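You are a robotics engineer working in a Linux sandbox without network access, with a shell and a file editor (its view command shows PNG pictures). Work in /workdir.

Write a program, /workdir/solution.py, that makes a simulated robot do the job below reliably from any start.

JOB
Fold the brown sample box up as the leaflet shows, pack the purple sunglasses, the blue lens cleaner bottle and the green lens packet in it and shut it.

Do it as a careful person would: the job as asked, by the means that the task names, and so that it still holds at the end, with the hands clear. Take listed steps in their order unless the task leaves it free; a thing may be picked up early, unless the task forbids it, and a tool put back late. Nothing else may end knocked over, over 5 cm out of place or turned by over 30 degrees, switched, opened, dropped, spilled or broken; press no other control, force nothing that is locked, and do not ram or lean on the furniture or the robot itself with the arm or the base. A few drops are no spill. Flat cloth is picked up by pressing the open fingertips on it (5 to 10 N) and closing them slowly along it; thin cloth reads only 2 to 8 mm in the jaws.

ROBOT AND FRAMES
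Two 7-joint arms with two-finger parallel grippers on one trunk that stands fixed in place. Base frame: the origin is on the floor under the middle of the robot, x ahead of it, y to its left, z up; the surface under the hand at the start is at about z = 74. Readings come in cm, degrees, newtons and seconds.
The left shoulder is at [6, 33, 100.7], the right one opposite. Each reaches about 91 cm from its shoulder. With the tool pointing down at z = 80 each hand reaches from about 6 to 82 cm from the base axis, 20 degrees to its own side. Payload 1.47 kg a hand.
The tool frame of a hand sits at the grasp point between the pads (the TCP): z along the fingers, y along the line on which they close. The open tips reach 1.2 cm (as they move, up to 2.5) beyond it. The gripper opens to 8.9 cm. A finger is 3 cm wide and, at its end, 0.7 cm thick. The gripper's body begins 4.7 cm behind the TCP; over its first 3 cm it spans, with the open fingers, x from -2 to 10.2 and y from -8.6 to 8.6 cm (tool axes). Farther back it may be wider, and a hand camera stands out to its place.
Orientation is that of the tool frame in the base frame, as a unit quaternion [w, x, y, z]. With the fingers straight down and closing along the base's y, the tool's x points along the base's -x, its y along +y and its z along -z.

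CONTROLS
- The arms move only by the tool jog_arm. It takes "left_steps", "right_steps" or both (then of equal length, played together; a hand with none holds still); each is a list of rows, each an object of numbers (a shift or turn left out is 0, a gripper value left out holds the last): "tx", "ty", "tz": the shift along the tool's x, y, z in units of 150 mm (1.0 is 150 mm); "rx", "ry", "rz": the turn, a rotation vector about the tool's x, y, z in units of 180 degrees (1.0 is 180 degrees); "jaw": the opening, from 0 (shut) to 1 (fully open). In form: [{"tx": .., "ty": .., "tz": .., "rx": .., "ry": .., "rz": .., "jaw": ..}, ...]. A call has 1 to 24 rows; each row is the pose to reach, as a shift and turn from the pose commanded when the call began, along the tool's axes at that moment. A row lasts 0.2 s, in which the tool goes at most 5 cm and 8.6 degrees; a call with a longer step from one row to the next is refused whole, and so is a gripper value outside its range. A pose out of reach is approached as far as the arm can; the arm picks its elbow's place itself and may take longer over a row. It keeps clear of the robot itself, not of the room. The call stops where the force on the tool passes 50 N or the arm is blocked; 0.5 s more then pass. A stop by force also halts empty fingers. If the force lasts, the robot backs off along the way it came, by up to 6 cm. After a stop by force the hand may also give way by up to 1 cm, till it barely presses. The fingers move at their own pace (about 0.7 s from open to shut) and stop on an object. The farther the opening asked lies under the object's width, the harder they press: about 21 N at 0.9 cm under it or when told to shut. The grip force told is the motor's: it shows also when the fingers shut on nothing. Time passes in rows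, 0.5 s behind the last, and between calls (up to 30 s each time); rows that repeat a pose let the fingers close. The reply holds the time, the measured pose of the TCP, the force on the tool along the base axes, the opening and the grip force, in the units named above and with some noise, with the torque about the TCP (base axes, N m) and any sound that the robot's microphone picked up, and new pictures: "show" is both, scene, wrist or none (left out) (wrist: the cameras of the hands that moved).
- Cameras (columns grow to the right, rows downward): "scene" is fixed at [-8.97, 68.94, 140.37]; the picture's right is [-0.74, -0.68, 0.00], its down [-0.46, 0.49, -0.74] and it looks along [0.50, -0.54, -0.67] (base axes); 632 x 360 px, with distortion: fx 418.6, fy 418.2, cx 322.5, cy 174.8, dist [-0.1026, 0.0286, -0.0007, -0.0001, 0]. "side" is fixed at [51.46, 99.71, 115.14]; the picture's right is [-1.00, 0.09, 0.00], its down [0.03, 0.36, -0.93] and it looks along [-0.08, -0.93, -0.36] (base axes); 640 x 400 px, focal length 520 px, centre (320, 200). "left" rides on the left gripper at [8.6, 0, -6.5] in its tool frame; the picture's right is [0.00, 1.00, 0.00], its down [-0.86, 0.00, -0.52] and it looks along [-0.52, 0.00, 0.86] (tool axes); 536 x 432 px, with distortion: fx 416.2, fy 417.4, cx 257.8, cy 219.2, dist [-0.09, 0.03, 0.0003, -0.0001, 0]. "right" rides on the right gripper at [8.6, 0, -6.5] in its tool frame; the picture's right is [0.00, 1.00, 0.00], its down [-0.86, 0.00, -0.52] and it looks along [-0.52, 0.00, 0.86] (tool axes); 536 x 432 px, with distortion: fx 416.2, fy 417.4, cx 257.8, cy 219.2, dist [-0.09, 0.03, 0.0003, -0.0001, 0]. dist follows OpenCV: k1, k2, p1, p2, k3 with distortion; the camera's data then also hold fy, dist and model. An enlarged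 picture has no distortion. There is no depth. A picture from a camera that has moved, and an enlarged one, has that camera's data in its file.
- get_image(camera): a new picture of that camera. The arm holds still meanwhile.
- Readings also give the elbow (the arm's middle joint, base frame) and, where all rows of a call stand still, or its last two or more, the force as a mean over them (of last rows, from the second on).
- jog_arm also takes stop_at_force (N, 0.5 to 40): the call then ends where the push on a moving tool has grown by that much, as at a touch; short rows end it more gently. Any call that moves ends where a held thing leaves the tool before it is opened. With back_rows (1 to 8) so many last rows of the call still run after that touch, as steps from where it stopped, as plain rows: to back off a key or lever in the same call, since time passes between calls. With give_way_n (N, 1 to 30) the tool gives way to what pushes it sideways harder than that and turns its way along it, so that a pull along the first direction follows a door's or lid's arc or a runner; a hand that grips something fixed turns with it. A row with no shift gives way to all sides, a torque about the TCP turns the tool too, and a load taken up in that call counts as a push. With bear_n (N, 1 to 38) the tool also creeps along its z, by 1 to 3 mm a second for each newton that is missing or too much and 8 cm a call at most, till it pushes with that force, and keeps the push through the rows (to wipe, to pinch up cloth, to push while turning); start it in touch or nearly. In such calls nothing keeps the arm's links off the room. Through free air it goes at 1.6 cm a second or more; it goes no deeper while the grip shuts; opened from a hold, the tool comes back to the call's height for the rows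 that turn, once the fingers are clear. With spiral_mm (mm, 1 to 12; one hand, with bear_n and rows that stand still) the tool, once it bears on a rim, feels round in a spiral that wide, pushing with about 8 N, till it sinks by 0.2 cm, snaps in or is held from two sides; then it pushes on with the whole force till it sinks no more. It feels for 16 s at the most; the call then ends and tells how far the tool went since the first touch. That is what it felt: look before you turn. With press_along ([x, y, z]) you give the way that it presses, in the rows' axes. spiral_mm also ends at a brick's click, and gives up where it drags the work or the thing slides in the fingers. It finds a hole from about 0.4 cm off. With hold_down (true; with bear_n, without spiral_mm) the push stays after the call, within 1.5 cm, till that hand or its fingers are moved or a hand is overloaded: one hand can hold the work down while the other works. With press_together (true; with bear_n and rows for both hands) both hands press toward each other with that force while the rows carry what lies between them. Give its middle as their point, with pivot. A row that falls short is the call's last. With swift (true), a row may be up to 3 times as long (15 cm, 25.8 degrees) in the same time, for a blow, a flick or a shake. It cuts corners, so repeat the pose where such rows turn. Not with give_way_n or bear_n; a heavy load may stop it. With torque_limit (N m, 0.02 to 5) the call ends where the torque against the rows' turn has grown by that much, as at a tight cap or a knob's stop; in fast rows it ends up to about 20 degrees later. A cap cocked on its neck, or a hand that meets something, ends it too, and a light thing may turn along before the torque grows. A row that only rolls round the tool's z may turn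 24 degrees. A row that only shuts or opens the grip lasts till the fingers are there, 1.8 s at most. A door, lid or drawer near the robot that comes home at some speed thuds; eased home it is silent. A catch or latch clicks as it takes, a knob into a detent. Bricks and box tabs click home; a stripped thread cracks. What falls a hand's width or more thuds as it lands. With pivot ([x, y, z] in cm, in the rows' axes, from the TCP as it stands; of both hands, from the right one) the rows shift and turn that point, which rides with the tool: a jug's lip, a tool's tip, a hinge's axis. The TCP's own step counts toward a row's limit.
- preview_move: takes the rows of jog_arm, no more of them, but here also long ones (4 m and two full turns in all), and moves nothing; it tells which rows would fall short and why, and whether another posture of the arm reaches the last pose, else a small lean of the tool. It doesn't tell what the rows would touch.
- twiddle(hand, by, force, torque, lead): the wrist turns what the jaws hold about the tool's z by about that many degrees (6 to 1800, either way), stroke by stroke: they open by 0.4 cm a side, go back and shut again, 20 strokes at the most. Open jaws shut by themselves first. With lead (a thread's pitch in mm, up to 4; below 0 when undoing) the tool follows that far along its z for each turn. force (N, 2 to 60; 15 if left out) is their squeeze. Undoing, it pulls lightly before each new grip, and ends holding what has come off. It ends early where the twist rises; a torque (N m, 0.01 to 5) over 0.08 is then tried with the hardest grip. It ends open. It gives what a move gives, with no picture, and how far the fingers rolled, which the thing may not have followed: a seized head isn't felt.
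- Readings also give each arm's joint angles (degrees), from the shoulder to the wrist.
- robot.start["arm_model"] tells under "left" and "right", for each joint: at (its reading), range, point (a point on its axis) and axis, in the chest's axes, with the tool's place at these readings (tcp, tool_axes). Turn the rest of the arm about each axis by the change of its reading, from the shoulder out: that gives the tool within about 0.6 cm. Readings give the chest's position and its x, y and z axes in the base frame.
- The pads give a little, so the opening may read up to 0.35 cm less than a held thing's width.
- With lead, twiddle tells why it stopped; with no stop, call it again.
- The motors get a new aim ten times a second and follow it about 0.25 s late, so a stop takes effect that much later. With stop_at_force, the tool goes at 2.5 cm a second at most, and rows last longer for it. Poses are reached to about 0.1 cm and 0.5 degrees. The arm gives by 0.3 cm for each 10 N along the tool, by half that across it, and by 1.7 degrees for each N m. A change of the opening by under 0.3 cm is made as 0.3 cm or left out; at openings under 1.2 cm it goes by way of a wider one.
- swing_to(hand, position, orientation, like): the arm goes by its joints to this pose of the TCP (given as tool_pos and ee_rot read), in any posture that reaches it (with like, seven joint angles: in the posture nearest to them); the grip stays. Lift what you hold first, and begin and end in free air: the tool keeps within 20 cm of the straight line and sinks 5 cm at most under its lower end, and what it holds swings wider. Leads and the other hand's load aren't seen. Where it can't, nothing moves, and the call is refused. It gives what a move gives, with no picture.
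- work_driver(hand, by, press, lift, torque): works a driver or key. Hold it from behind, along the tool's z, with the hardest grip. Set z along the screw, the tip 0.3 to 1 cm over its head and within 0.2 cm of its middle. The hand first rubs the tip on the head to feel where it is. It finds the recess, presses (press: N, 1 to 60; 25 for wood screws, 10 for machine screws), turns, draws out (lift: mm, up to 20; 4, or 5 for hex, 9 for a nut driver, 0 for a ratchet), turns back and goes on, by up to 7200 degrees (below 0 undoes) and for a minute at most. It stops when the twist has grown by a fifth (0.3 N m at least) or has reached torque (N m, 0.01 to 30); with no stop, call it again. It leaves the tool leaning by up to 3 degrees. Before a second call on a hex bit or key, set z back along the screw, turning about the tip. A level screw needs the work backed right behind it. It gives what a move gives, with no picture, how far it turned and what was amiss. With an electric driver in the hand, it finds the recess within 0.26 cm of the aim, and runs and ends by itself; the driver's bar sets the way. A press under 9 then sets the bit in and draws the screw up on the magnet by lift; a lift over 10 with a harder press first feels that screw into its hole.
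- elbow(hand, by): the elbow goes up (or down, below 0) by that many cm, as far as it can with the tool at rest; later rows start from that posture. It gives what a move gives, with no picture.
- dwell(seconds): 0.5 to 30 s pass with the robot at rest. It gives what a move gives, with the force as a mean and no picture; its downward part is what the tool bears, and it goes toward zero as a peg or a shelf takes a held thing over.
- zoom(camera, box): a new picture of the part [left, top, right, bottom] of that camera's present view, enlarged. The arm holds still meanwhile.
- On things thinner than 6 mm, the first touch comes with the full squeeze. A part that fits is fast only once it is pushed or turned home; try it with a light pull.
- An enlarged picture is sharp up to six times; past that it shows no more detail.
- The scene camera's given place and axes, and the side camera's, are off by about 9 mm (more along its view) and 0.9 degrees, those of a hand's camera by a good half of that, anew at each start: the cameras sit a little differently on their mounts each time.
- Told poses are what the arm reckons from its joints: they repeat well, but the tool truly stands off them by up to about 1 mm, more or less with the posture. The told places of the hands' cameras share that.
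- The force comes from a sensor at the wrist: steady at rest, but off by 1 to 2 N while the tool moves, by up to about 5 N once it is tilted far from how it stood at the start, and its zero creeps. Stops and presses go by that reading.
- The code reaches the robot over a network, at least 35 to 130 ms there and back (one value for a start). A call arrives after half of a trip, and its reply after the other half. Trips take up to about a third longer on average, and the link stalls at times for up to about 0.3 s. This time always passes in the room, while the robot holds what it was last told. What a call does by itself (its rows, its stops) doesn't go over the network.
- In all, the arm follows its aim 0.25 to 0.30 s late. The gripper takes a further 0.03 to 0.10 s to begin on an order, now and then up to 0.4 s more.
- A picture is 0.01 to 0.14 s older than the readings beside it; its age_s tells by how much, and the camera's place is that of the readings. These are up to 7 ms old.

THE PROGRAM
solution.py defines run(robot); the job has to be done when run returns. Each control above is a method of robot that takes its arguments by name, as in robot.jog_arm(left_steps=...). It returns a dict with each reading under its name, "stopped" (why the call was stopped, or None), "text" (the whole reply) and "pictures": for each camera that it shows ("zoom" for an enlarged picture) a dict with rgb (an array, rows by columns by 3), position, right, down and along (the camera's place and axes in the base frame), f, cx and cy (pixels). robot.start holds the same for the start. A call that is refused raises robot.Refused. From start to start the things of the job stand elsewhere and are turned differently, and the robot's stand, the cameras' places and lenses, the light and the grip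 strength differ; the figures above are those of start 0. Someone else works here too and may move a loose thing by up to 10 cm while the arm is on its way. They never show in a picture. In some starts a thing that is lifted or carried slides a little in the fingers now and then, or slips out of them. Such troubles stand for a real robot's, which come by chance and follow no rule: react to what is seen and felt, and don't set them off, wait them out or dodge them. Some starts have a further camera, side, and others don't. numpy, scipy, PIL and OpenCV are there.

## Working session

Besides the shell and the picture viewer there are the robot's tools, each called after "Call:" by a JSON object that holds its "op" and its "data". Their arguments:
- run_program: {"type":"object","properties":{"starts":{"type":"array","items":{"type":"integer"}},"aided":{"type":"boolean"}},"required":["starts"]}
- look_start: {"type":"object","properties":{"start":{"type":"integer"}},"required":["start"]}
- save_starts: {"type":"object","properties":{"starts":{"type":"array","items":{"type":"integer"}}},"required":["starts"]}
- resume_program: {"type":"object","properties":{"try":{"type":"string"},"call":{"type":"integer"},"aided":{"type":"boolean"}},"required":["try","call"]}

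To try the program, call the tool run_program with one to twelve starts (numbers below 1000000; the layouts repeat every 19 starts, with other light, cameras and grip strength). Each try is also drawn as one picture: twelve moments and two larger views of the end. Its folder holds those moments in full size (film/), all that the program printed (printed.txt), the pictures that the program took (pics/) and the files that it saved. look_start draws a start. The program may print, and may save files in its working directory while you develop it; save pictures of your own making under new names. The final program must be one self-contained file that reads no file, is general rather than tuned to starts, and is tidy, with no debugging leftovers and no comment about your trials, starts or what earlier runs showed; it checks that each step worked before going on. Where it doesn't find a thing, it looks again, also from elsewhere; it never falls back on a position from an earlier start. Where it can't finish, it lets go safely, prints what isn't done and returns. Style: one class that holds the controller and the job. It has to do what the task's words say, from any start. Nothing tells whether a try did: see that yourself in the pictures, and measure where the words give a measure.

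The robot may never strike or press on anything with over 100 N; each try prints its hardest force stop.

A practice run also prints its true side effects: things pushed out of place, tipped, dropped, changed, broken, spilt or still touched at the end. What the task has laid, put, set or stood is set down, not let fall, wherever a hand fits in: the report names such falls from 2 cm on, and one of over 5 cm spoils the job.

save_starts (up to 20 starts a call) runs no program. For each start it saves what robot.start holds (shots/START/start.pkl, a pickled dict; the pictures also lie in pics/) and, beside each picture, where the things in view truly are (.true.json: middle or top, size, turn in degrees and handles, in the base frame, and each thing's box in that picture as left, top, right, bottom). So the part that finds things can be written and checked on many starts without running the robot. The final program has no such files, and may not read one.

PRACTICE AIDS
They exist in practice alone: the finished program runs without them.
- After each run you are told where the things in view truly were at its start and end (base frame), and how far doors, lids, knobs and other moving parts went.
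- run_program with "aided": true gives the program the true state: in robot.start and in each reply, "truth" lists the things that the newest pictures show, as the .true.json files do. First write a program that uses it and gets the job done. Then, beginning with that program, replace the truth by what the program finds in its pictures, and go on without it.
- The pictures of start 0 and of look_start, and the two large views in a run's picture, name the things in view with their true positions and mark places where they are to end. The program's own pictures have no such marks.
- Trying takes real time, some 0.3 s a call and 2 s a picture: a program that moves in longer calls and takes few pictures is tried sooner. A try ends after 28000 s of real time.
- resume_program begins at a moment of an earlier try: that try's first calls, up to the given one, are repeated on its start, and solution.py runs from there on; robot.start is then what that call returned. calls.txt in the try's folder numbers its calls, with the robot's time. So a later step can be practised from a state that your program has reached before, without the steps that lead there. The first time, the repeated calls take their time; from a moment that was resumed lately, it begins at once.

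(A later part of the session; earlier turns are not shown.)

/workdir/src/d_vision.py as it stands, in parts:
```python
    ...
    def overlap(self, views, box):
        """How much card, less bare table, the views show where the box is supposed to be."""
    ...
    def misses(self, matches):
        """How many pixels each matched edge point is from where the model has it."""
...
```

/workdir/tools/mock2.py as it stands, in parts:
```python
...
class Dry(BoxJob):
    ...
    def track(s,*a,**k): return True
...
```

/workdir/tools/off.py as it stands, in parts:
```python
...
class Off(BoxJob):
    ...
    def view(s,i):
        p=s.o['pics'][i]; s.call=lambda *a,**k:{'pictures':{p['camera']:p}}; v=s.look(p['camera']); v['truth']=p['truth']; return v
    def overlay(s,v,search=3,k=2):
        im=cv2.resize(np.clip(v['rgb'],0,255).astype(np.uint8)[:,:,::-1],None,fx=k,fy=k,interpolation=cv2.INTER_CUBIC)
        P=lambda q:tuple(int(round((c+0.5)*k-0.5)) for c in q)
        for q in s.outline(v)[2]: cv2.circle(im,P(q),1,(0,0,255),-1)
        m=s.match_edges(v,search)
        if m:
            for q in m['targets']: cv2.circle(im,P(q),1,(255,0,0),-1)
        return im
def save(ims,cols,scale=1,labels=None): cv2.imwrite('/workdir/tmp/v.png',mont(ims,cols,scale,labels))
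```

View /workdir/tmp/v.png

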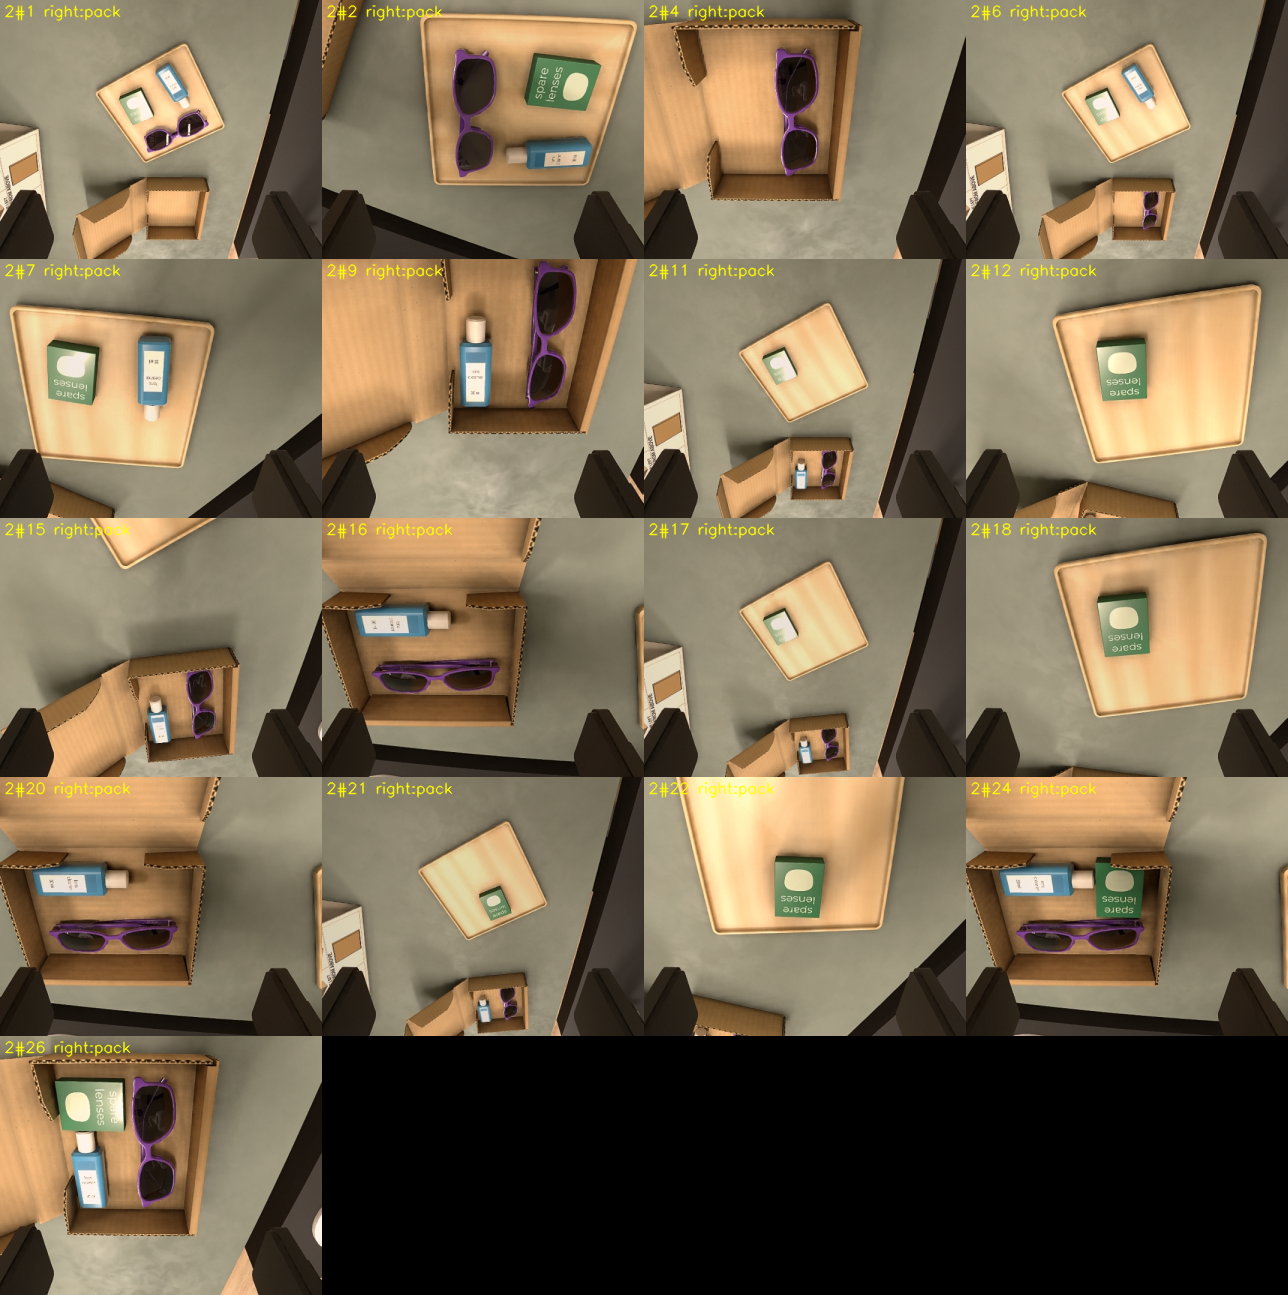

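```bash
cd /workdir && cat > tmp/s1.py <<'E'
exec(open('/workdir/tools/off.py').read())
cp=pickle.loads(pickle.load(open('/workdir/runs/049_start2/out.pkl','rb'))['cp']['pack'][1]); d=Off('/workdir/runs/050_start2')
for k in ('mount','table_tint','table_edge','box','locked'): setattr(d,k,cp[k])
ims=[]
for i in (2,3,4):
    v=d.view(i); d.box=dict(d.o['pics'][4]['box'],lid=94,back=87); ims.append(d.overlay(v,3,1))
    m=np.zeros(v['rgb'].shape,np.uint8); m[...,2]=v['card']*255; m[...,1]=v['table']*160; m[v['lit']==0]=90; ims.append(m)
V=[d.view(2),d.view(3)]
for lid in range(60,100,4): print(lid,round(d.overlap(V,dict(d.box,lid=lid))),end='; ')
save(ims,2,1)
E
python3 tmp/s1.py
```

```text
60 4072; 64 4142; 68 4222; 72 4370; 76 4536; 80 4632; 84 4733; 88 4820; 92 4867; 96 4867; 
```

View /workdir/tmp/v.png

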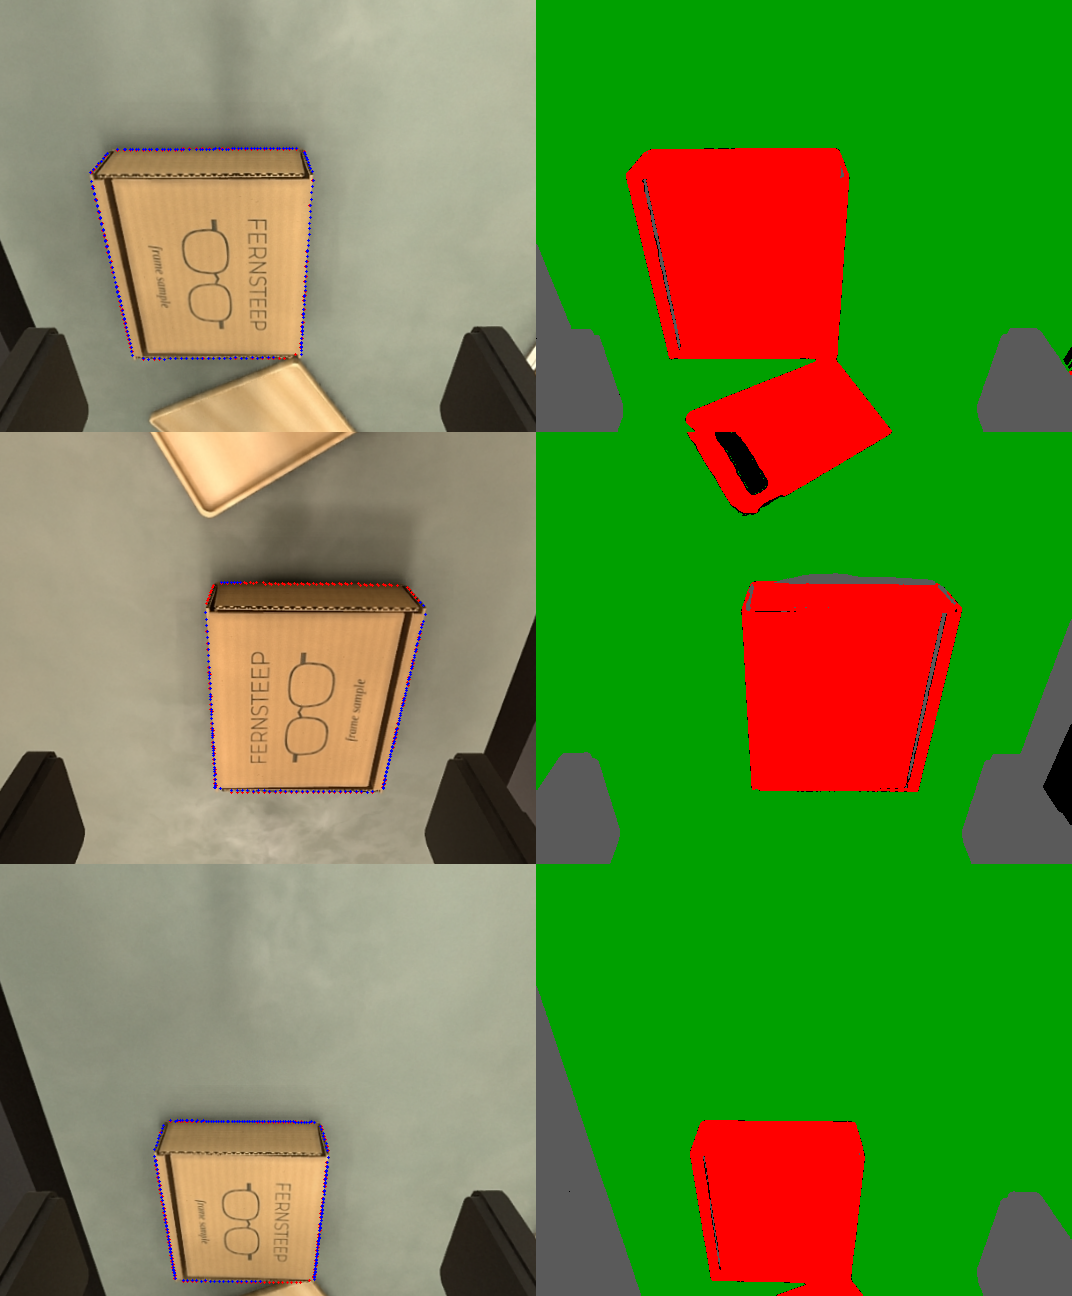

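```bash
cd /workdir && cat > tmp/s2.py <<'E'
exec(open('/workdir/tools/off.py').read())
cp=pickle.loads(pickle.load(open('/workdir/runs/049_start2/out.pkl','rb'))['cp']['pack'][1]); d=Off('/workdir/runs/050_start2')
for k in ('mount','table_tint','table_edge','box','locked'): setattr(d,k,cp[k])
V=[d.view(2),d.view(3)]; d.box=dict(d.o['pics'][3]['box']); print(d.locked)
me=d.match_edges
def spy(v,s):
    m=me(v,s); print(s,v['hand'],{k:round(d.box[k],1) for k in ('back','lid','flap')},{n:(int((m['names']==n).sum()),round(float(np.median(d.misses([m])[m['names']==n])),1)) for n in set(m['names'].tolist())},dict(zip(*[x.tolist() for x in np.unique(m['wrong'],return_counts=True)]))); return m
d.match_edges=spy
d.track(V,('back','lid')); print(d.box['lid'])
E
python3 tmp/s2.py
```

```text
{'inner', 'right side', 'rim', 'front', 'left front ear', 'left side', 'right front ear'}
14 left {'back': 90, 'lid': 90, 'flap': 87.0} {'right side': (25, 1.2), 'rim': (34, -1.3), 'back': (45, -1.8), 'front': (44, -0.4), 'floor': (26, -2.2), 'lid': (11, -3.4), 'left side': (27, -1.3)} {'right side': 1}
14 right {'back': 90, 'lid': 90, 'flap': 87.0} {'right side': (6, 1.3), 'rim': (34, -1.4), 'back': (40, -1.6), 'front': (37, -0.5), 'floor': (3, 0.1), 'lid': (11, -2.8), 'left side': (27, 0.6)} {}
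6 left {'back': 87.0, 'lid': 75.5, 'flap': 87.0} {'rim': (34, -0.4), 'back': (44, 0.2), 'right wing': (5, 5.5), 'front': (44, 0.5), 'floor': (27, -0.9), 'lid': (38, -0.9), 'left side': (27, 0.2), 'flap': (24, -0.5)} {'flap': 10, 'lid': 20, 'right wing': 17}
6 right {'back': 87.0, 'lid': 75.5, 'flap': 87.0} {'right side': (3, -0.1), 'rim': (34, -0.5), 'back': (39, 0.5), 'front': (38, 0.4), 'left wing': (6, 4.0), 'floor': (4, -1.1), 'lid': (38, -0.5), 'left side': (1, 1.6), 'flap': (27, 0.1)} {'flap': 10, 'left wing': 18, 'lid': 23}
3 left {'back': 87.0, 'lid': 75.8, 'flap': 83.9} {'rim': (34, -0.3), 'back': (44, 0.2), 'right wing': (3, 4.0), 'front': (44, 0.5), 'floor': (26, -0.7), 'lid': (34, -0.8), 'left side': (27, 0.4), 'flap': (32, -0.6)} {'flap': 12, 'lid': 22, 'right wing': 19}
3 right {'back': 87.0, 'lid': 75.8, 'flap': 83.9} {'right side': (3, -0.2), 'rim': (34, -0.5), 'back': (37, 0.5), 'front': (38, 0.4), 'left wing': (4, 2.5), 'floor': (4, -1.3), 'lid': (36, -0.5), 'left side': (1, 1.7), 'flap': (39, -0.1)} {'flap': 12, 'left wing': 20, 'lid': 28}
75.08677586814619
```

```bash
cd /workdir && wc -l src/*.py && cat src/a_head.py src/b_model.py
```

```text
   82 src/a_head.py
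  127 src/b_model.py
  229 src/c_motion.py
  213 src/d_vision.py
   53 src/dbg.py
  108 src/e_place.py
  237 src/f_tray.py
  119 src/g_lid.py
  161 src/h_pack.py
   84 src/i_shut.py
    6 src/k_note.py
    5 src/t1.py
    2 src/t2.py
    5 src/t3.py
    3 src/t4.py
 1434 total
"""Fold the sample box, pack the sunglasses, the bottle and the packet, and shut the lid.

Lengths are in cm and angles in degrees. The box frame has its origin on the table under the
middle of the box's floor, X toward the right side wall, Y toward the lid and Z up.
A pose is (position, rotation, jaw opening); None keeps the value last commanded.
"""
import re
from collections import namedtuple
from contextlib import suppress

import cv2
import numpy as np
from scipy.spatial.transform import Rotation

X, Y, Z = np.eye(3)
HANDS = ('left', 'right')
SIDE_OF = {'left': -1, 'right': 1}
OTHER = {'left': 'right', 'right': 'left'}
FULL_OPEN = 8.88
TABLE_HEIGHT = 74.0
FINGER = np.array([(x * sx, y, -depth) for sx in (-1, 1) for x, y, first in ((1.5, 0, 0), (1.5, 0.6, 0), (0.75, 1.28, 0.9))
                   for depth in np.arange(first, 4.3, 0.3)])


def vec(*values):
    return np.array(values, float)


def sin(angle):
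    return np.sin(np.radians(angle))


def cos(angle):
    return np.cos(np.radians(angle))


def unit(v):
    return v / np.linalg.norm(v)


def wrap(angle, period=360):
    return (angle + period / 2) % period - period / 2


def azimuth(direction):
    return float(np.degrees(np.arctan2(direction[1], direction[0])))


def turn(axis, angle):
    return Rotation.from_rotvec(unit(axis) * np.radians(angle)).as_matrix()


def tool(along, camera):
    """Tool axes with the fingers pointing along one direction and the camera toward another."""
    z = unit(along)
    x = unit(camera - z * (camera @ z))
    return np.stack([x, np.cross(z, x), z], 1)


def down(camera, toward=None, lean=0):
    """Tool axes for fingers that point down, with the hand leaning toward a direction."""
    upright = tool(-Z, camera)
    return turn(np.cross(Z, toward), lean) @ upright if lean else upright


def reach(opening):
    """How far the fingertips stand beyond the TCP."""
    return float(np.interp(opening, [0, 0.81, 1.79, 3.61, 5.29, 7.08, FULL_OPEN],
                           [2.48, 2.54, 2.56, 2.48, 2.27, 1.89, 1.22]))


def tip(rotation, direction, opening=0):
    """The corner or edge of the fingertips, in tool axes, that stands out most in a direction."""
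    x, y, _ = np.sign(np.round(direction @ rotation, 1))
    return vec(1.5 * x, (opening / 2 + 0.6) * y, reach(opening))


def girth(rotation, direction):
    """How far the shut fingers stand out from their axis in a direction."""
    x, y, _ = np.abs(direction @ rotation)
    return max(1.5 * x + 0.6 * y, 0.75 * x + 1.28 * y)


def mirrored(*points):
    return list(points) + [(-x, y) for x, y in points[::-1]]


def blank():
    """The flat blank: {panel: (parent, a point of its crease, direction away from it, outline)}."""
    panels = {
        'floor': (None, (0, 0), (0, 1), mirrored((9.12, -7.4), (9.12, 7.4))),
        'front': ('floor', (0, -7.4), (0, -1), mirrored((9.2, -7.4), (9.2, -11.93))),
        'rim': ('front', (0, -11.93), (0, -1), mirrored((8.8, -11.93), (8.8, -12.63))),
        'inner': ('rim', (0, -12.63), (0, -1), mirrored((8.83, -12.63), (8.58, -17.1))),
        'back': ('floor', (0, 7.4), (0, 1), mirrored((9.2, 7.4), (9.2, 11.92))),
        'lid': ('back', (0, 11.92), (0, 1), mirrored((8.7, 11.92), (8.7, 25.69))),
        'flap': ('lid', (0, 25.69), (0, 1), mirrored((8.2, 25.69), (7.05, 29.35)))}
    side = [(9.12, -7.1), (13.65, -7.1), (13.65, 7.1), (9.12, 7.1)]
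    wing = [(8.7, 12.4), (10.0, 12.9), (11.3, 14.5), (12.36, 16.55), (12.36, 23.7), (8.7, 25.0)]
    for hand, sx in SIDE_OF.items():
        panels[f'{hand} side'] = ('floor', (9.12 * sx, 0), (sx, 0), [(x * sx, y) for x, y in side])
        panels[f'{hand} wing'] = ('lid', (8.7 * sx, 0), (sx, 0), [(x * sx, y) for x, y in wing])
        for end, sy, length in (('front', -1, 13.0), ('back', 1, 12.27)):
            ear = [(9.42, 7.1), (13.45, 7.1), (13.45, length - 1.9), (12.42, length), (9.42, length)]
            panels[f'{hand} {end} ear'] = (f'{hand} side', (0, 7.1 * sy), (0, sy), [(x * sx, y * sy) for x, y in ear])
    return panels


PANELS = blank()
CARD = 0.3
CARD_TINT = vec(0.45, 0.23)
FRONT_HOLD = vec(-3.5, 4.5, 0), unit(vec(-1, 1, 0)), 30
LOCKED = dict.fromkeys(('front', 'rim', 'inner', 'left side', 'right side', 'left front ear', 'right front ear'), 89.5)

# hues, strength: the tint of its body. length, width, heights: that body's outline and between which heights it holds.
# cap: how far a white cap stands out. grips: where along its length it may be held.
# place, way: where the body's middle goes in the box, and how its length runs there.
Good = namedtuple('Good', 'hues strength length width heights cap grips place way')
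GOODS = {
    'sunglasses': Good((65, 140), 0.25, 14.0, 4.1, (1.9, 2.6), 0, (3.6, -3.6), vec(0, -2.7, 0), X),
    'bottle': Good((190, 222), 0.25, 7.1, 3.2, (0.7, 2.4), 2.3, (2.0, 2.9), vec(-3.85, 4.4, 0), X),
    'packet': Good((232, 290), 0.09, 6.2, 4.8, (0.5, 2.2), 0, (-1.6,), vec(4.75, 3.05, 0), Y)}


def along_outline(outline, spacing=0.5):
    """Points along a panel's edges, clear of its corners, and the edges' directions there."""
    points, directions = [], []
    for start, end in zip(outline, outline[1:] + outline[:1]):
        start, edge = vec(*start, 0), vec(*end, 0) - vec(*start, 0)
        length = np.linalg.norm(edge)
        for distance in np.arange(0.4, length - 0.35, spacing):
            points.append(start + edge * distance / length)
            directions.append(edge / length)
    return np.array(points), np.array(directions)


EDGES = {name: along_outline(panel[3]) for name, panel in PANELS.items()}


def fold(box):
    """For each panel the rotation and shift that take it from the flat blank into the room."""
    placed = {}
    for name, (parent, point, outward, _) in PANELS.items():
        if parent is None:
            placed[name] = turn(Z, box['yaw']), vec(box['x'], box['y'], box['z'])
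        else:
            rotation, shift = placed[parent]
            crease, bend = vec(*point, CARD / 2), turn(np.cross(vec(*outward, 0), Z), box[name])
            placed[name] = rotation @ bend, shift + rotation @ (crease - bend @ crease)
    return placed


def corners(box):
    """For each panel the corners of both of its faces in the room."""
    return {name: np.array([(x, y, z) for z in (0, CARD) for x, y in PANELS[name][3]]) @ rotation.T + shift
            for name, (rotation, shift) in fold(box).items()}


def on_lid(back, lid=0, distance=0):
    """A point this far along the lid's middle, in the box frame, the lid's direction and its inner normal."""
    along = vec(0, cos(back + lid), sin(back + lid))
    return vec(0, 7.4 + 4.52 * cos(back), 0.15 + 4.52 * sin(back)) + distance * along, along, np.cross(X, along)


def rectangle(length, width):
    return np.array([(x * length / 2, y * width / 2, 0) for x in (-1, 1) for y in (-1, 1)])


def draw(shape, polygons):
    """A mask of the convex hulls of these sets of pixel positions."""
    mask = np.zeros(shape, np.uint8)
    for polygon in polygons:
        hull = cv2.convexHull(np.round(np.clip(polygon, -4000, 4000) * 16).astype(np.int32))
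        cv2.fillConvexPoly(mask, hull, 1, shift=4)
    return mask


def main_hull(mask):
    """The convex hull of the largest blob in a mask, small gaps bridged."""
    mask = cv2.medianBlur(mask.astype(np.uint8), 3)
    labels = cv2.connectedComponents(cv2.dilate(mask, np.ones((9, 9), np.uint8)))[1] * mask
    if not labels.any():
        return mask
    return draw(mask.shape, [np.argwhere(labels == np.bincount(labels[labels > 0]).argmax())[:, ::-1]])


def sample(image, pixels):
    """The image at a two-dimensional array of pixel positions; zero outside of it."""
    pixels = np.clip(pixels, -9, 9999).astype(np.float32)
    return cv2.remap(image, pixels[..., 0], pixels[..., 1], cv2.INTER_LINEAR)


def tint(rgb):
    """Red over blue and red over green, as logarithms, which shade and exposure leave alone."""
    red, green, blue = np.moveaxis(np.log(cv2.GaussianBlur(rgb, (0, 0), 1.0) + 2), -1, 0)
    return np.stack([red - blue, red - green], -1)


def coloured(view, good):
    """A mask of the pixels that have the colour of one of the goods."""
    first, second = np.moveaxis(view['tints'], -1, 0)
    hue = np.degrees(np.arctan2(second, first)) % 360
    vivid = np.hypot(first, second) > np.where(view['lit'], good.strength, 0.35)
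    return ((hue > good.hues[0]) & (hue < good.hues[1]) & vivid & (view['rgb'].max(2) > 20)).astype(np.float32)


CELL = 0.5
GRID = np.stack(np.meshgrid(np.arange(5, 95, CELL), np.arange(-40, 75, CELL), [0.0], indexing='ij'), -1)[:, :, 0]
```

```bash
cd /workdir && cat src/c_motion.py src/d_vision.py
```

```text
class BoxJob:
    """The controller of both arms and the job itself."""

    def __init__(self, robot):
        self.robot = robot
        self.state = dict(robot.start)
        self.arms = robot.start.get('arm_model')
        self.aim = {hand: self.measured(hand) for hand in HANDS}
        self.box = dict(x=0.0, y=0.0, z=TABLE_HEIGHT, yaw=-90.0, **dict.fromkeys(PANELS, 0.0))
        self.mount = {hand: np.zeros(6) for hand in HANDS}
        self.table_tint = {}
        self.table_edge = self.room_ahead = self.work = None
        self.locked = set()
        self.clicks = 0
        self.carrying = False

    # ---------------------------------------------------------------- arms

    def call(self, control, **arguments):
        try:
            reply = getattr(self.robot, control)(**arguments)
        except self.robot.Refused as refusal:
            raise RuntimeError(f'{control} was refused: {refusal}') from None
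        self.state.update(reply)
        for line in reply['text'].splitlines():
            if line.startswith('heard'):
                self.clicks += line.count('click')
        return reply

    def measured(self, hand):
        w, x, y, z = self.state[hand + '_ee_rot']
        return vec(*self.state[hand + '_tool_pos']), Rotation.from_quat([x, y, z, w]).as_matrix()

    def opening(self, hand):
        return self.state[hand + '_width']

    def force(self, hand):
        return vec(*self.state[hand + '_contact_force'])

    def settle(self, *hands):
        """Count later moves from where the hands truly are."""
        for hand in hands:
            self.aim[hand] = self.measured(hand)

    def wait(self, seconds):
        self.call('dwell', seconds=seconds)

    def kinematics(self, hand, joints):
        """The tool's place and axes, and the Jacobian per degree, at these joint angles."""
        arm = self.arms[hand]
        rotation, shift = np.eye(3), np.zeros(3)
        points, axes = [], []
        for point, axis, at, angle in zip(arm['point'], arm['axis'], arm['at'], joints):
            points.append(rotation @ point + shift)
            axes.append(rotation @ axis)
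            joint = turn(vec(*axis), angle - at)
            shift = shift + rotation @ (point - joint @ point)
            rotation = rotation @ joint
        tcp = rotation @ arm['tcp'] + shift
        jacobian = np.radians(np.vstack([np.cross(axes, tcp - points).T, 20 * np.transpose(axes)]))
        return tcp + self.state['chest position'], rotation @ np.transpose(arm['tool_axes']), jacobian

    def posture(self, hand, position, rotation):
        """Joint angles for a pose with the elbow straight above the line from shoulder to wrist."""
        arm = self.arms[hand]
        low, high = np.transpose(arm['range'])
        wrist = position - 25 * rotation[:, 2] - arm['point'][0] - self.state['chest position']
        heading = np.degrees(np.arctan2(wrist[1], wrist[0])) * arm['axis'][0][2]
        found = []
        for roll in (-120, 0, 120):
            joints = vec(heading, 10, 0, 120, 0, 50, roll)
            for _ in range(60):
                tcp, axes, jacobian = self.kinematics(hand, joints)
                error = np.r_[position - tcp, 20 * Rotation.from_matrix(rotation @ axes.T).as_rotvec()]
                if np.abs(error).max() < 0.01:
                    break
                jacobian[:, 2] = 0
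                change = jacobian.T @ np.linalg.solve(jacobian @ jacobian.T + 1e-3 * np.eye(6), error)
                joints = np.clip(joints + change * min(1, 15 / np.abs(change).max()), low, high)
            found.append((100 * np.abs(error).max() + abs(joints[4]) + 0.1 * abs(joints[6]), joints.tolist()))
        return min(found)[1]

    def swing(self, hand, pose):
        """Go through free air by the joints, into a well-behaved posture."""
        position, rotation, opening = pose
        x, y, z, w = Rotation.from_matrix(rotation).as_quat().tolist()
        reply = self.call('swing_to', hand=hand, position=position.tolist(), orientation=[w, x, y, z],
                          like=self.posture(hand, position, rotation))
        self.settle(hand)
        if reply['stopped']:
            raise RuntimeError(reply['stopped'])
        if opening is not None and abs(opening - self.opening(hand)) > 0.3:
            self.move({hand: [(None, None, opening)]})

    def rows(self, paths, step):
        """Cut the hands' paths, which are played together, into steps that fit in a row."""
        rows = {hand: [] for hand in paths}
        last = dict(self.aim)
        for index in range(max(map(len, paths.values()))):
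            legs, count = {}, 1
            for hand, path in paths.items():
                position, rotation, opening = path[min(index, len(path) - 1)]
                shift = np.zeros(3) if position is None else position - last[hand][0]
                twist = np.zeros(3) if rotation is None else Rotation.from_matrix(last[hand][1].T @ rotation).as_rotvec()
                legs[hand] = shift, twist, opening
                count = max(count, np.linalg.norm(shift) / step, np.degrees(np.linalg.norm(twist)) / 7.5)
            count = int(np.ceil(count - 1e-6))
            for hand, (shift, twist, opening) in legs.items():
                position, rotation = last[hand]
                for part in np.arange(1, count + 1) / count:
                    last[hand] = position + shift * part, rotation @ Rotation.from_rotvec(twist * part).as_matrix()
                    rows[hand].append((*last[hand], opening))
        return rows

    def steps(self, hand, rows):
        """Rows in the form that jog_arm takes."""
        origin, axes = self.aim[hand]
        steps = []
        for position, rotation, opening in rows:
            values = np.r_[axes.T @ (position - origin) / 15, Rotation.from_matrix(axes.T @ rotation).as_rotvec() / np.pi]
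            steps.append(dict(zip(('tx', 'ty', 'tz', 'rx', 'ry', 'rz'), values.tolist())))
            if opening is not None:
                steps[-1]['jaw'] = float(np.clip(opening / FULL_OPEN, 0, 1))
        return steps

    def move(self, paths, step=4.0, **options):
        """Play {hand: poses}. Returns whether a touch that was asked for ended it; any other stop is trouble.

        Card that springs off a finger stops the robot like a dropped thing; unless carrying, it goes on.
        """
        rows, restarts = self.rows(paths, step), 0
        while any(rows.values()):
            batch = {hand: rows[hand][:24] for hand in rows}
            reply = self.call('jog_arm', **options, **{hand + '_steps': self.steps(hand, batch[hand]) for hand in rows})
            stopped, done = reply['stopped'], 24
            if not (stopped or 'bear_n' in options or 'short' in reply['text']):
                self.aim.update({hand: batch[hand][-1][:2] for hand in rows})
                rows = {hand: rows[hand][done:] for hand in rows}
                continue
            self.settle(*rows)
            row = re.search(r'row (\d+)', stopped or '')
            if row and 'held thing' in stopped and not self.carrying and restarts < 3:
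                done, restarts = int(row.group(1)) - 1, restarts + 1
            elif stopped and 'stop_at_force' in options and 'held thing' not in stopped:
                return True
            elif stopped:
                raise RuntimeError(stopped)
            elif 'bear_n' not in options and any(np.linalg.norm(self.aim[hand][0] - batch[hand][-1][0]) > 1.5 for hand in rows):
                raise RuntimeError('a place was out of reach')
            lead = self.rows({hand: rows[hand][done:done + 1] for hand in rows}, step)
            rows = {hand: lead[hand] + rows[hand][done + 1:] for hand in rows}
        return False

    def go(self, hand, *poses, **options):
        return self.move({hand: poses}, **options)

    def ease(self, hand, *poses):
        """Move slowly through a space that is only thought to be free."""
        if self.go(hand, *poses, stop_at_force=10):
            raise RuntimeError(f'the {hand} hand met something on its way')

    def travel(self, hand, pose):
        """Go to a pose through free air: straight if no joint has far to turn, else by the joints."""
        if np.abs(vec(*self.posture(hand, *pose[:2])) - self.state[hand + '_joint angles']).max() > 110:
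            self.swing(hand, pose)
        else:
            self.go(hand, pose)

    def frame(self):
        """The origin and axes of the box frame."""
        return vec(self.box['x'], self.box['y'], self.box['z']), turn(Z, self.box['yaw'])

    def pose(self, point, rotation, offset=None, opening=0):
        """The pose that brings a point of the tool, by default the tips' middle, to a point of the box frame."""
        origin, axes = self.frame()
        offset = reach(opening) * Z if offset is None else offset
        return origin + axes @ (point - rotation @ offset), axes @ rotation, opening

    def stand_off(self, hand, farther=0):
        """Take a hand out of the other's way, to where it sees the box."""
        self.travel(hand, self.pose(vec((25 + farther) * SIDE_OF[hand], 2, 26), down(SIDE_OF[hand] * X), opening=FULL_OPEN))

    def touch(self, hand, pose, force=2.5):
        """Move gently toward a pose until something is felt. Returns how far short of it the hand stopped."""
        self.settle(hand)
        self.go(hand, pose, step=0.3, stop_at_force=force)
        return float(np.linalg.norm(self.measured(hand)[0] - pose[0]))

    def felt(self, hand, zero):
        """The force on a hand in the box frame, less an earlier reading."""
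        return self.frame()[1].T @ (self.force(hand) - zero)

    def bear(self, hand, force, shift=0):
        """Press straight down with this force and keep pressing until the hand is moved again."""
        position, rotation = self.aim[hand]
        self.go(hand, *[(position + shift, None, None)] * 4, bear_n=force, hold_down=True, press_along=(-rotation[2]).tolist())

    def lift(self, *hands, by=9):
        self.move({hand: [(self.measured(hand)[0] + Z * height, None, None) for height in (0.3, by)] for hand in hands})
        self.settle(*hands)

    def withdraw(self):
        """Set down what is carried, let go of everything and take both hands up."""
        self.settle(*HANDS)
        if self.carrying:
            with suppress(RuntimeError):
                position, rotation = self.aim['right']
                self.touch('right', (vec(*position[:2], self.box['z'] + 2), rotation, None))
            self.carrying = False
        for hand in ('right', 'left'):
            position, rotation = self.aim[hand]
            back = position - 7 * rotation[:, 2]
            if position[2] < self.box['z'] + 22:
                with suppress(RuntimeError):
                    self.go(hand, (None, None, min(self.opening(hand) + 1.2, FULL_OPEN)))
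                    self.go(hand, (back, None, None), (vec(*back[:2], self.box['z'] + 24), None, None), step=1.5)

    def attempt(self, action, *arguments):
        """Try an action, and withdraw if it meets trouble. Returns whether it ran to its end."""
        try:
            action(*arguments)
        except RuntimeError as trouble:
            print(f'{action.__name__} is broken off: {trouble}')
            self.note(f'TROUBLE {action.__name__} {trouble}')
            self.withdraw()
            return False
        return True

    # ---------------------------------------------------------------- eyes

    def look(self, hand):
        """A picture from a hand's camera, undistorted, with masks of card and of bare table."""
        picture = self.call('get_image', camera=hand)['pictures'][hand]
        lens = np.array([[picture['f'], 0, picture['cx']], [0, picture.get('fy', picture['f']), picture['cy']], [0, 0, 1]])
        rgb = picture['rgb'].astype(np.float32)
        if picture.get('dist') is not None:
            rgb = cv2.undistort(rgb, lens, vec(*picture['dist']))
        tints = tint(rgb)
        lit = cv2.blur(rgb.max(2), (3, 3)) > 62
        if hand not in self.table_tint:
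            self.table_tint[hand] = self.commonest_tint(tints[lit])
        tints -= self.table_tint[hand]
        brown = tints @ CARD_TINT / (CARD_TINT @ CARD_TINT)
        other = np.abs(tints @ unit(vec(-CARD_TINT[1], CARD_TINT[0])))
        card = lit & (brown > 0.5) & (brown < 2) & (other < 0.15)
        table = lit & (np.abs(brown - 0.1) < 0.35) & (other < 0.035)
        if table.any():
            table &= rgb[..., 1] < min(245, 1.4 * np.median(rgb[table, 1]))
        return dict(hand=hand, lens=lens, rgb=rgb, tints=tints, position=vec(*picture['position']),
                    axes=np.array([picture['right'], picture['down'], picture['along']]).T,
                    lit=lit.astype(np.float32), card=card.astype(np.float32), table=table.astype(np.float32))

    @staticmethod
    def commonest_tint(tints):
        """The table's tint: the commonest one in the less brown half of a wide view."""
        tints = tints[tints[:, 0] <= np.median(tints[:, 0]) + 0.05]
        counts, first, second = np.histogram2d(*tints.T, bins=120, range=[(-0.6, 0.6)] * 2)
        i, j = np.unravel_index(cv2.GaussianBlur(counts, (0, 0), 1.2).argmax(), counts.shape)
        return vec(first[i], second[j]) + 0.005

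    def camera(self, view):
        """The place and axes of a view's camera, corrected for how it sits on its mount."""
        mount = self.mount[view['hand']]
        return (view['position'] + view['axes'] @ mount[:3],
                view['axes'] @ Rotation.from_rotvec(mount[3:], degrees=True).as_matrix())

    def project(self, view, points):
        position, axes = self.camera(view)
        local = (points - position) @ axes @ view['lens'].T
        return local[..., :2] / np.maximum(local[..., 2:], 0.5)

    def silhouette(self, view, box, scale=1):
        panels = list(corners(box).values())
        pixels = (self.project(view, np.concatenate(panels)) + 0.5) / scale - 0.5
        shape = tuple(size // scale for size in view['card'].shape)
        return draw(shape, np.split(pixels, np.cumsum([len(panel) for panel in panels])[:-1]))

    def overlap(self, views, box):
        """How much card, less bare table, the views show where the box is supposed to be."""
        total = 0
        for view in views:
            if 'coarse' not in view:
                rows, columns = view['card'].shape
                view['coarse'] = cv2.resize(view['card'] - view['table'], (columns // 4, rows // 4),
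                                            interpolation=cv2.INTER_AREA)
            total += float((self.silhouette(view, box, 4) * view['coarse']).sum())
        return total

    def align(self, views, box, strides):
        """Climb to the best overlap by changing the given values, in ever smaller strides."""
        best = self.overlap(views, box)
        for part in (1, 0.5, 0.25):
            for _ in range(12):
                before = best
                for key, stride in strides.items():
                    for change in (stride * part, -stride * part):
                        trial = {**box, key: box[key] + change}
                        score = self.overlap(views, trial)
                        if score > best + 3:
                            box, best = trial, score
                            break
                if best == before:
                    break
        return box, best

    def outline(self, view):
        """Points of the card that should stand out against the table, with their outward normals."""
        mask = self.silhouette(view, self.box).astype(np.float32)
        names, points, pixels, normals = [], [], [], []
        for name, (rotation, shift) in fold(self.box).items():
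            flat, directions = EDGES[name]
            faces = np.array([flat, flat + CARD * Z])
            seen = self.project(view, faces @ rotation.T + shift)
            run = self.project(view, (flat + 0.1 * directions) @ rotation.T + shift) - seen[0]
            across = run[:, ::-1] * (1, -1) / (np.linalg.norm(run, axis=1, keepdims=True) + 1e-9)
            for normal in (across, -across):
                outer = (seen * normal).sum(2).argmax(0), np.arange(len(flat))
                probe = sample(mask, seen[outer][:, None] + normal[:, None] * vec(-5, -2, 2, 4, 7)[:, None])
                keep = (probe[:, :2].min(1) > 0.5) & (probe[:, 2:].max(1) < 0.5)
                keep &= ((seen[outer] > 8) & (seen[outer] < vec(*mask.shape[::-1]) - 8)).all(1)
                names += [name] * int(keep.sum())
                points.append(faces[outer][keep])
                pixels.append(seen[outer][keep])
                normals.append(normal[keep])
        return np.array(names), np.concatenate(points), np.concatenate(pixels), np.concatenate(normals)

    def match_edges(self, view, search):
        """Look across the expected outline for the step from card to table, this many pixels each way."""
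        names, points, pixels, normals = self.outline(view)
        if not len(names):
            return None
        offsets = np.arange(-search - 6, search + 7)
        lines = pixels[:, None] + normals[:, None] * offsets[:, None]
        card, table, rgb = (sample(view[key], lines) for key in ('card', 'table', 'rgb'))
        middles, rows = np.arange(6, len(offsets) - 6), np.arange(len(names))[:, None]
        inside = card[:, middles[:, None] - np.arange(1, 6)].mean(2)
        outside = table[:, middles[:, None] + np.arange(1, 6)].mean(2)
        quality = np.minimum(inside, outside)
        best = (inside + outside - 0.3 * np.abs(offsets[middles]) / search).argmax(1)
        window = rgb[rows, middles[best][:, None] + np.arange(-5, 6)]
        chroma = window[..., 0] - window[..., 2] * (window[:, -2:, 0].sum(1) / (window[:, -2:, 2].sum(1) + 1))[:, None]
        covered = np.clip(chroma / np.maximum(chroma[:, :3].mean(1, keepdims=True), 1), 0, 1)
        shift = offsets[middles][best] + covered[:, 3:9].sum(1) - 2.5
        found = quality[rows[:, 0], best] > 0.65
        wrong = ~found & ((table[:, 6 + search - 3] > 0.5) | (card[:, 6 + search + 4] > 0.5) & (table.max(1) > 0.5))
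        return dict(view=view, names=names[found], points=points[found], normals=normals[found],
                    targets=(pixels + normals * shift[:, None])[found], wrong=names[wrong])

    def misses(self, matches):
        """How many pixels each matched edge point is from where the model has it."""
        placed = fold(self.box)
        errors = []
        for match in matches:
            points = np.zeros_like(match['points'])
            for name in set(match['names']):
                chosen = match['names'] == name
                points[chosen] = match['points'][chosen] @ placed[name][0].T + placed[name][1]
            errors.append(((self.project(match['view'], points) - match['targets']) * match['normals']).sum(1))
        return np.concatenate(errors)

    def fit(self, views, spread, searches=(14, 6, 3), calibrate=False):
        """Fit the values named in spread, which tells how far off each may be, to the card's edges.

        With calibrate, the cameras' mounts are fitted too. Returns the share of edges that agree.
        """
        hands = sorted({view['hand'] for view in views}) if calibrate else []
        prior = vec(*[self.box[key] for key in spread], *[0] * 6 * len(hands))
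        sigma = vec(*spread.values(), *[0.5, 0.5, 0.5, 0.6, 0.6, 0.6] * len(hands))
        values = np.concatenate([prior[:len(spread)], *[self.mount[hand] for hand in hands]])

        def errors(trial):
            self.box.update(zip(spread, trial.tolist()))
            self.mount.update(zip(hands, trial[len(spread):].reshape(-1, 6)))
            return self.misses(matches)

        for search in searches:
            matches = [match for match in (self.match_edges(view, search) for view in views) if match]
            if sum(len(match['names']) for match in matches) < 12:
                return 0.0
            for _ in range(3):
                now = errors(values)
                slopes = np.array([(errors(values + nudge) - now) * 100 for nudge in np.diag(sigma / 100)]).T
                weights = 0.5 / (1 + (now / (0.4 * search)) ** 2)
                values = values - sigma * np.linalg.solve(slopes.T @ (slopes * weights[:, None]) + np.eye(len(values)),
                                                          slopes.T @ (now * weights) + (values - prior) / sigma)
            now = errors(values)
        return float((np.abs(now) < 2.5).sum() / (len(now) + sum(len(match['wrong']) for match in matches)))

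    def top_view(self, views, key):
        """Where on the table's plane any of the views has this mask set."""
        return np.max([sample(view[key], self.project(view, GRID + Z * self.box['z'])) for view in views], 0) > 0.5

    def covered(self, views):
        """The share of card among the card and bare table that the views show where the box should be."""
        masks = [self.silhouette(view, self.box) > 0 for view in views]
        card, table = (sum(float(view[key][mask].sum()) for view, mask in zip(views, masks)) for key in ('card', 'table'))
        return card / (card + table + 1)

    def track(self, views, fresh=()):
        """Find the box near where it was, and the panels named as fresh at whatever angle they stand."""
        before = self.box
        loose = [name for name in PANELS if name in fresh or before[name] and name not in self.locked]
        for stride in (0.5, 4):
            box, _ = self.align(views, before, dict(x=stride, y=stride, yaw=2 * stride))
            for name in fresh:
                box = max(({**box, name: angle} for angle in range(0, 131, 10)),
                          key=lambda trial: self.overlap(views, trial) - 0.1 * abs(trial[name] - before[name]))
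            self.box = dict(self.align(views, box, dict(x=0.5, y=0.5, yaw=1, **dict.fromkeys(loose, 8)))[0])
            if self.fit(views, dict(x=1, y=1, yaw=2, **dict.fromkeys(loose, 8))) > 0.75:
                return True
        self.box = before
        return False

    def inspect(self, *fresh):
        """Look at the box from above with both hands, and from farther off if it is not where it was."""
        for point in (vec(13, 4, 24), vec(22, 4, 38), vec(17, -2, 34)):
            for hand in sorted(HANDS, key=lambda hand: -SIDE_OF[hand] * (self.box['y'] - self.aim[hand][0][1])):
                sx = SIDE_OF[hand]
                self.travel(hand, self.pose(point * (sx, 1, 1), down(sx * X), opening=FULL_OPEN))
            self.settle(*HANDS)
            if self.track([self.look(hand) for hand in HANDS], fresh):
                return
        raise RuntimeError('the box was lost from sight')

    def confirm(self, hand):
        """Check with one hand's camera that the box stands where it is thought to, and correct that a little."""
        before = dict(self.box)
        if self.fit([self.look(hand)], dict(x=0.3, y=0.3, yaw=0.6), (8, 4)) < 0.7:
            self.box = before
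            raise RuntimeError('the box has moved')

    def achieve(self, goals, action, *arguments):
        """Repeat an action until the cameras show each panel in goals folded past its angle."""
        for _ in range(5):
            self.attempt(action, *arguments)
            self.inspect(*goals)
            short = [name for name, angle in goals.items() if self.box[name] < angle]
            if not short:
                return
        raise RuntimeError(f'the {short[0]} does not stay folded')
```

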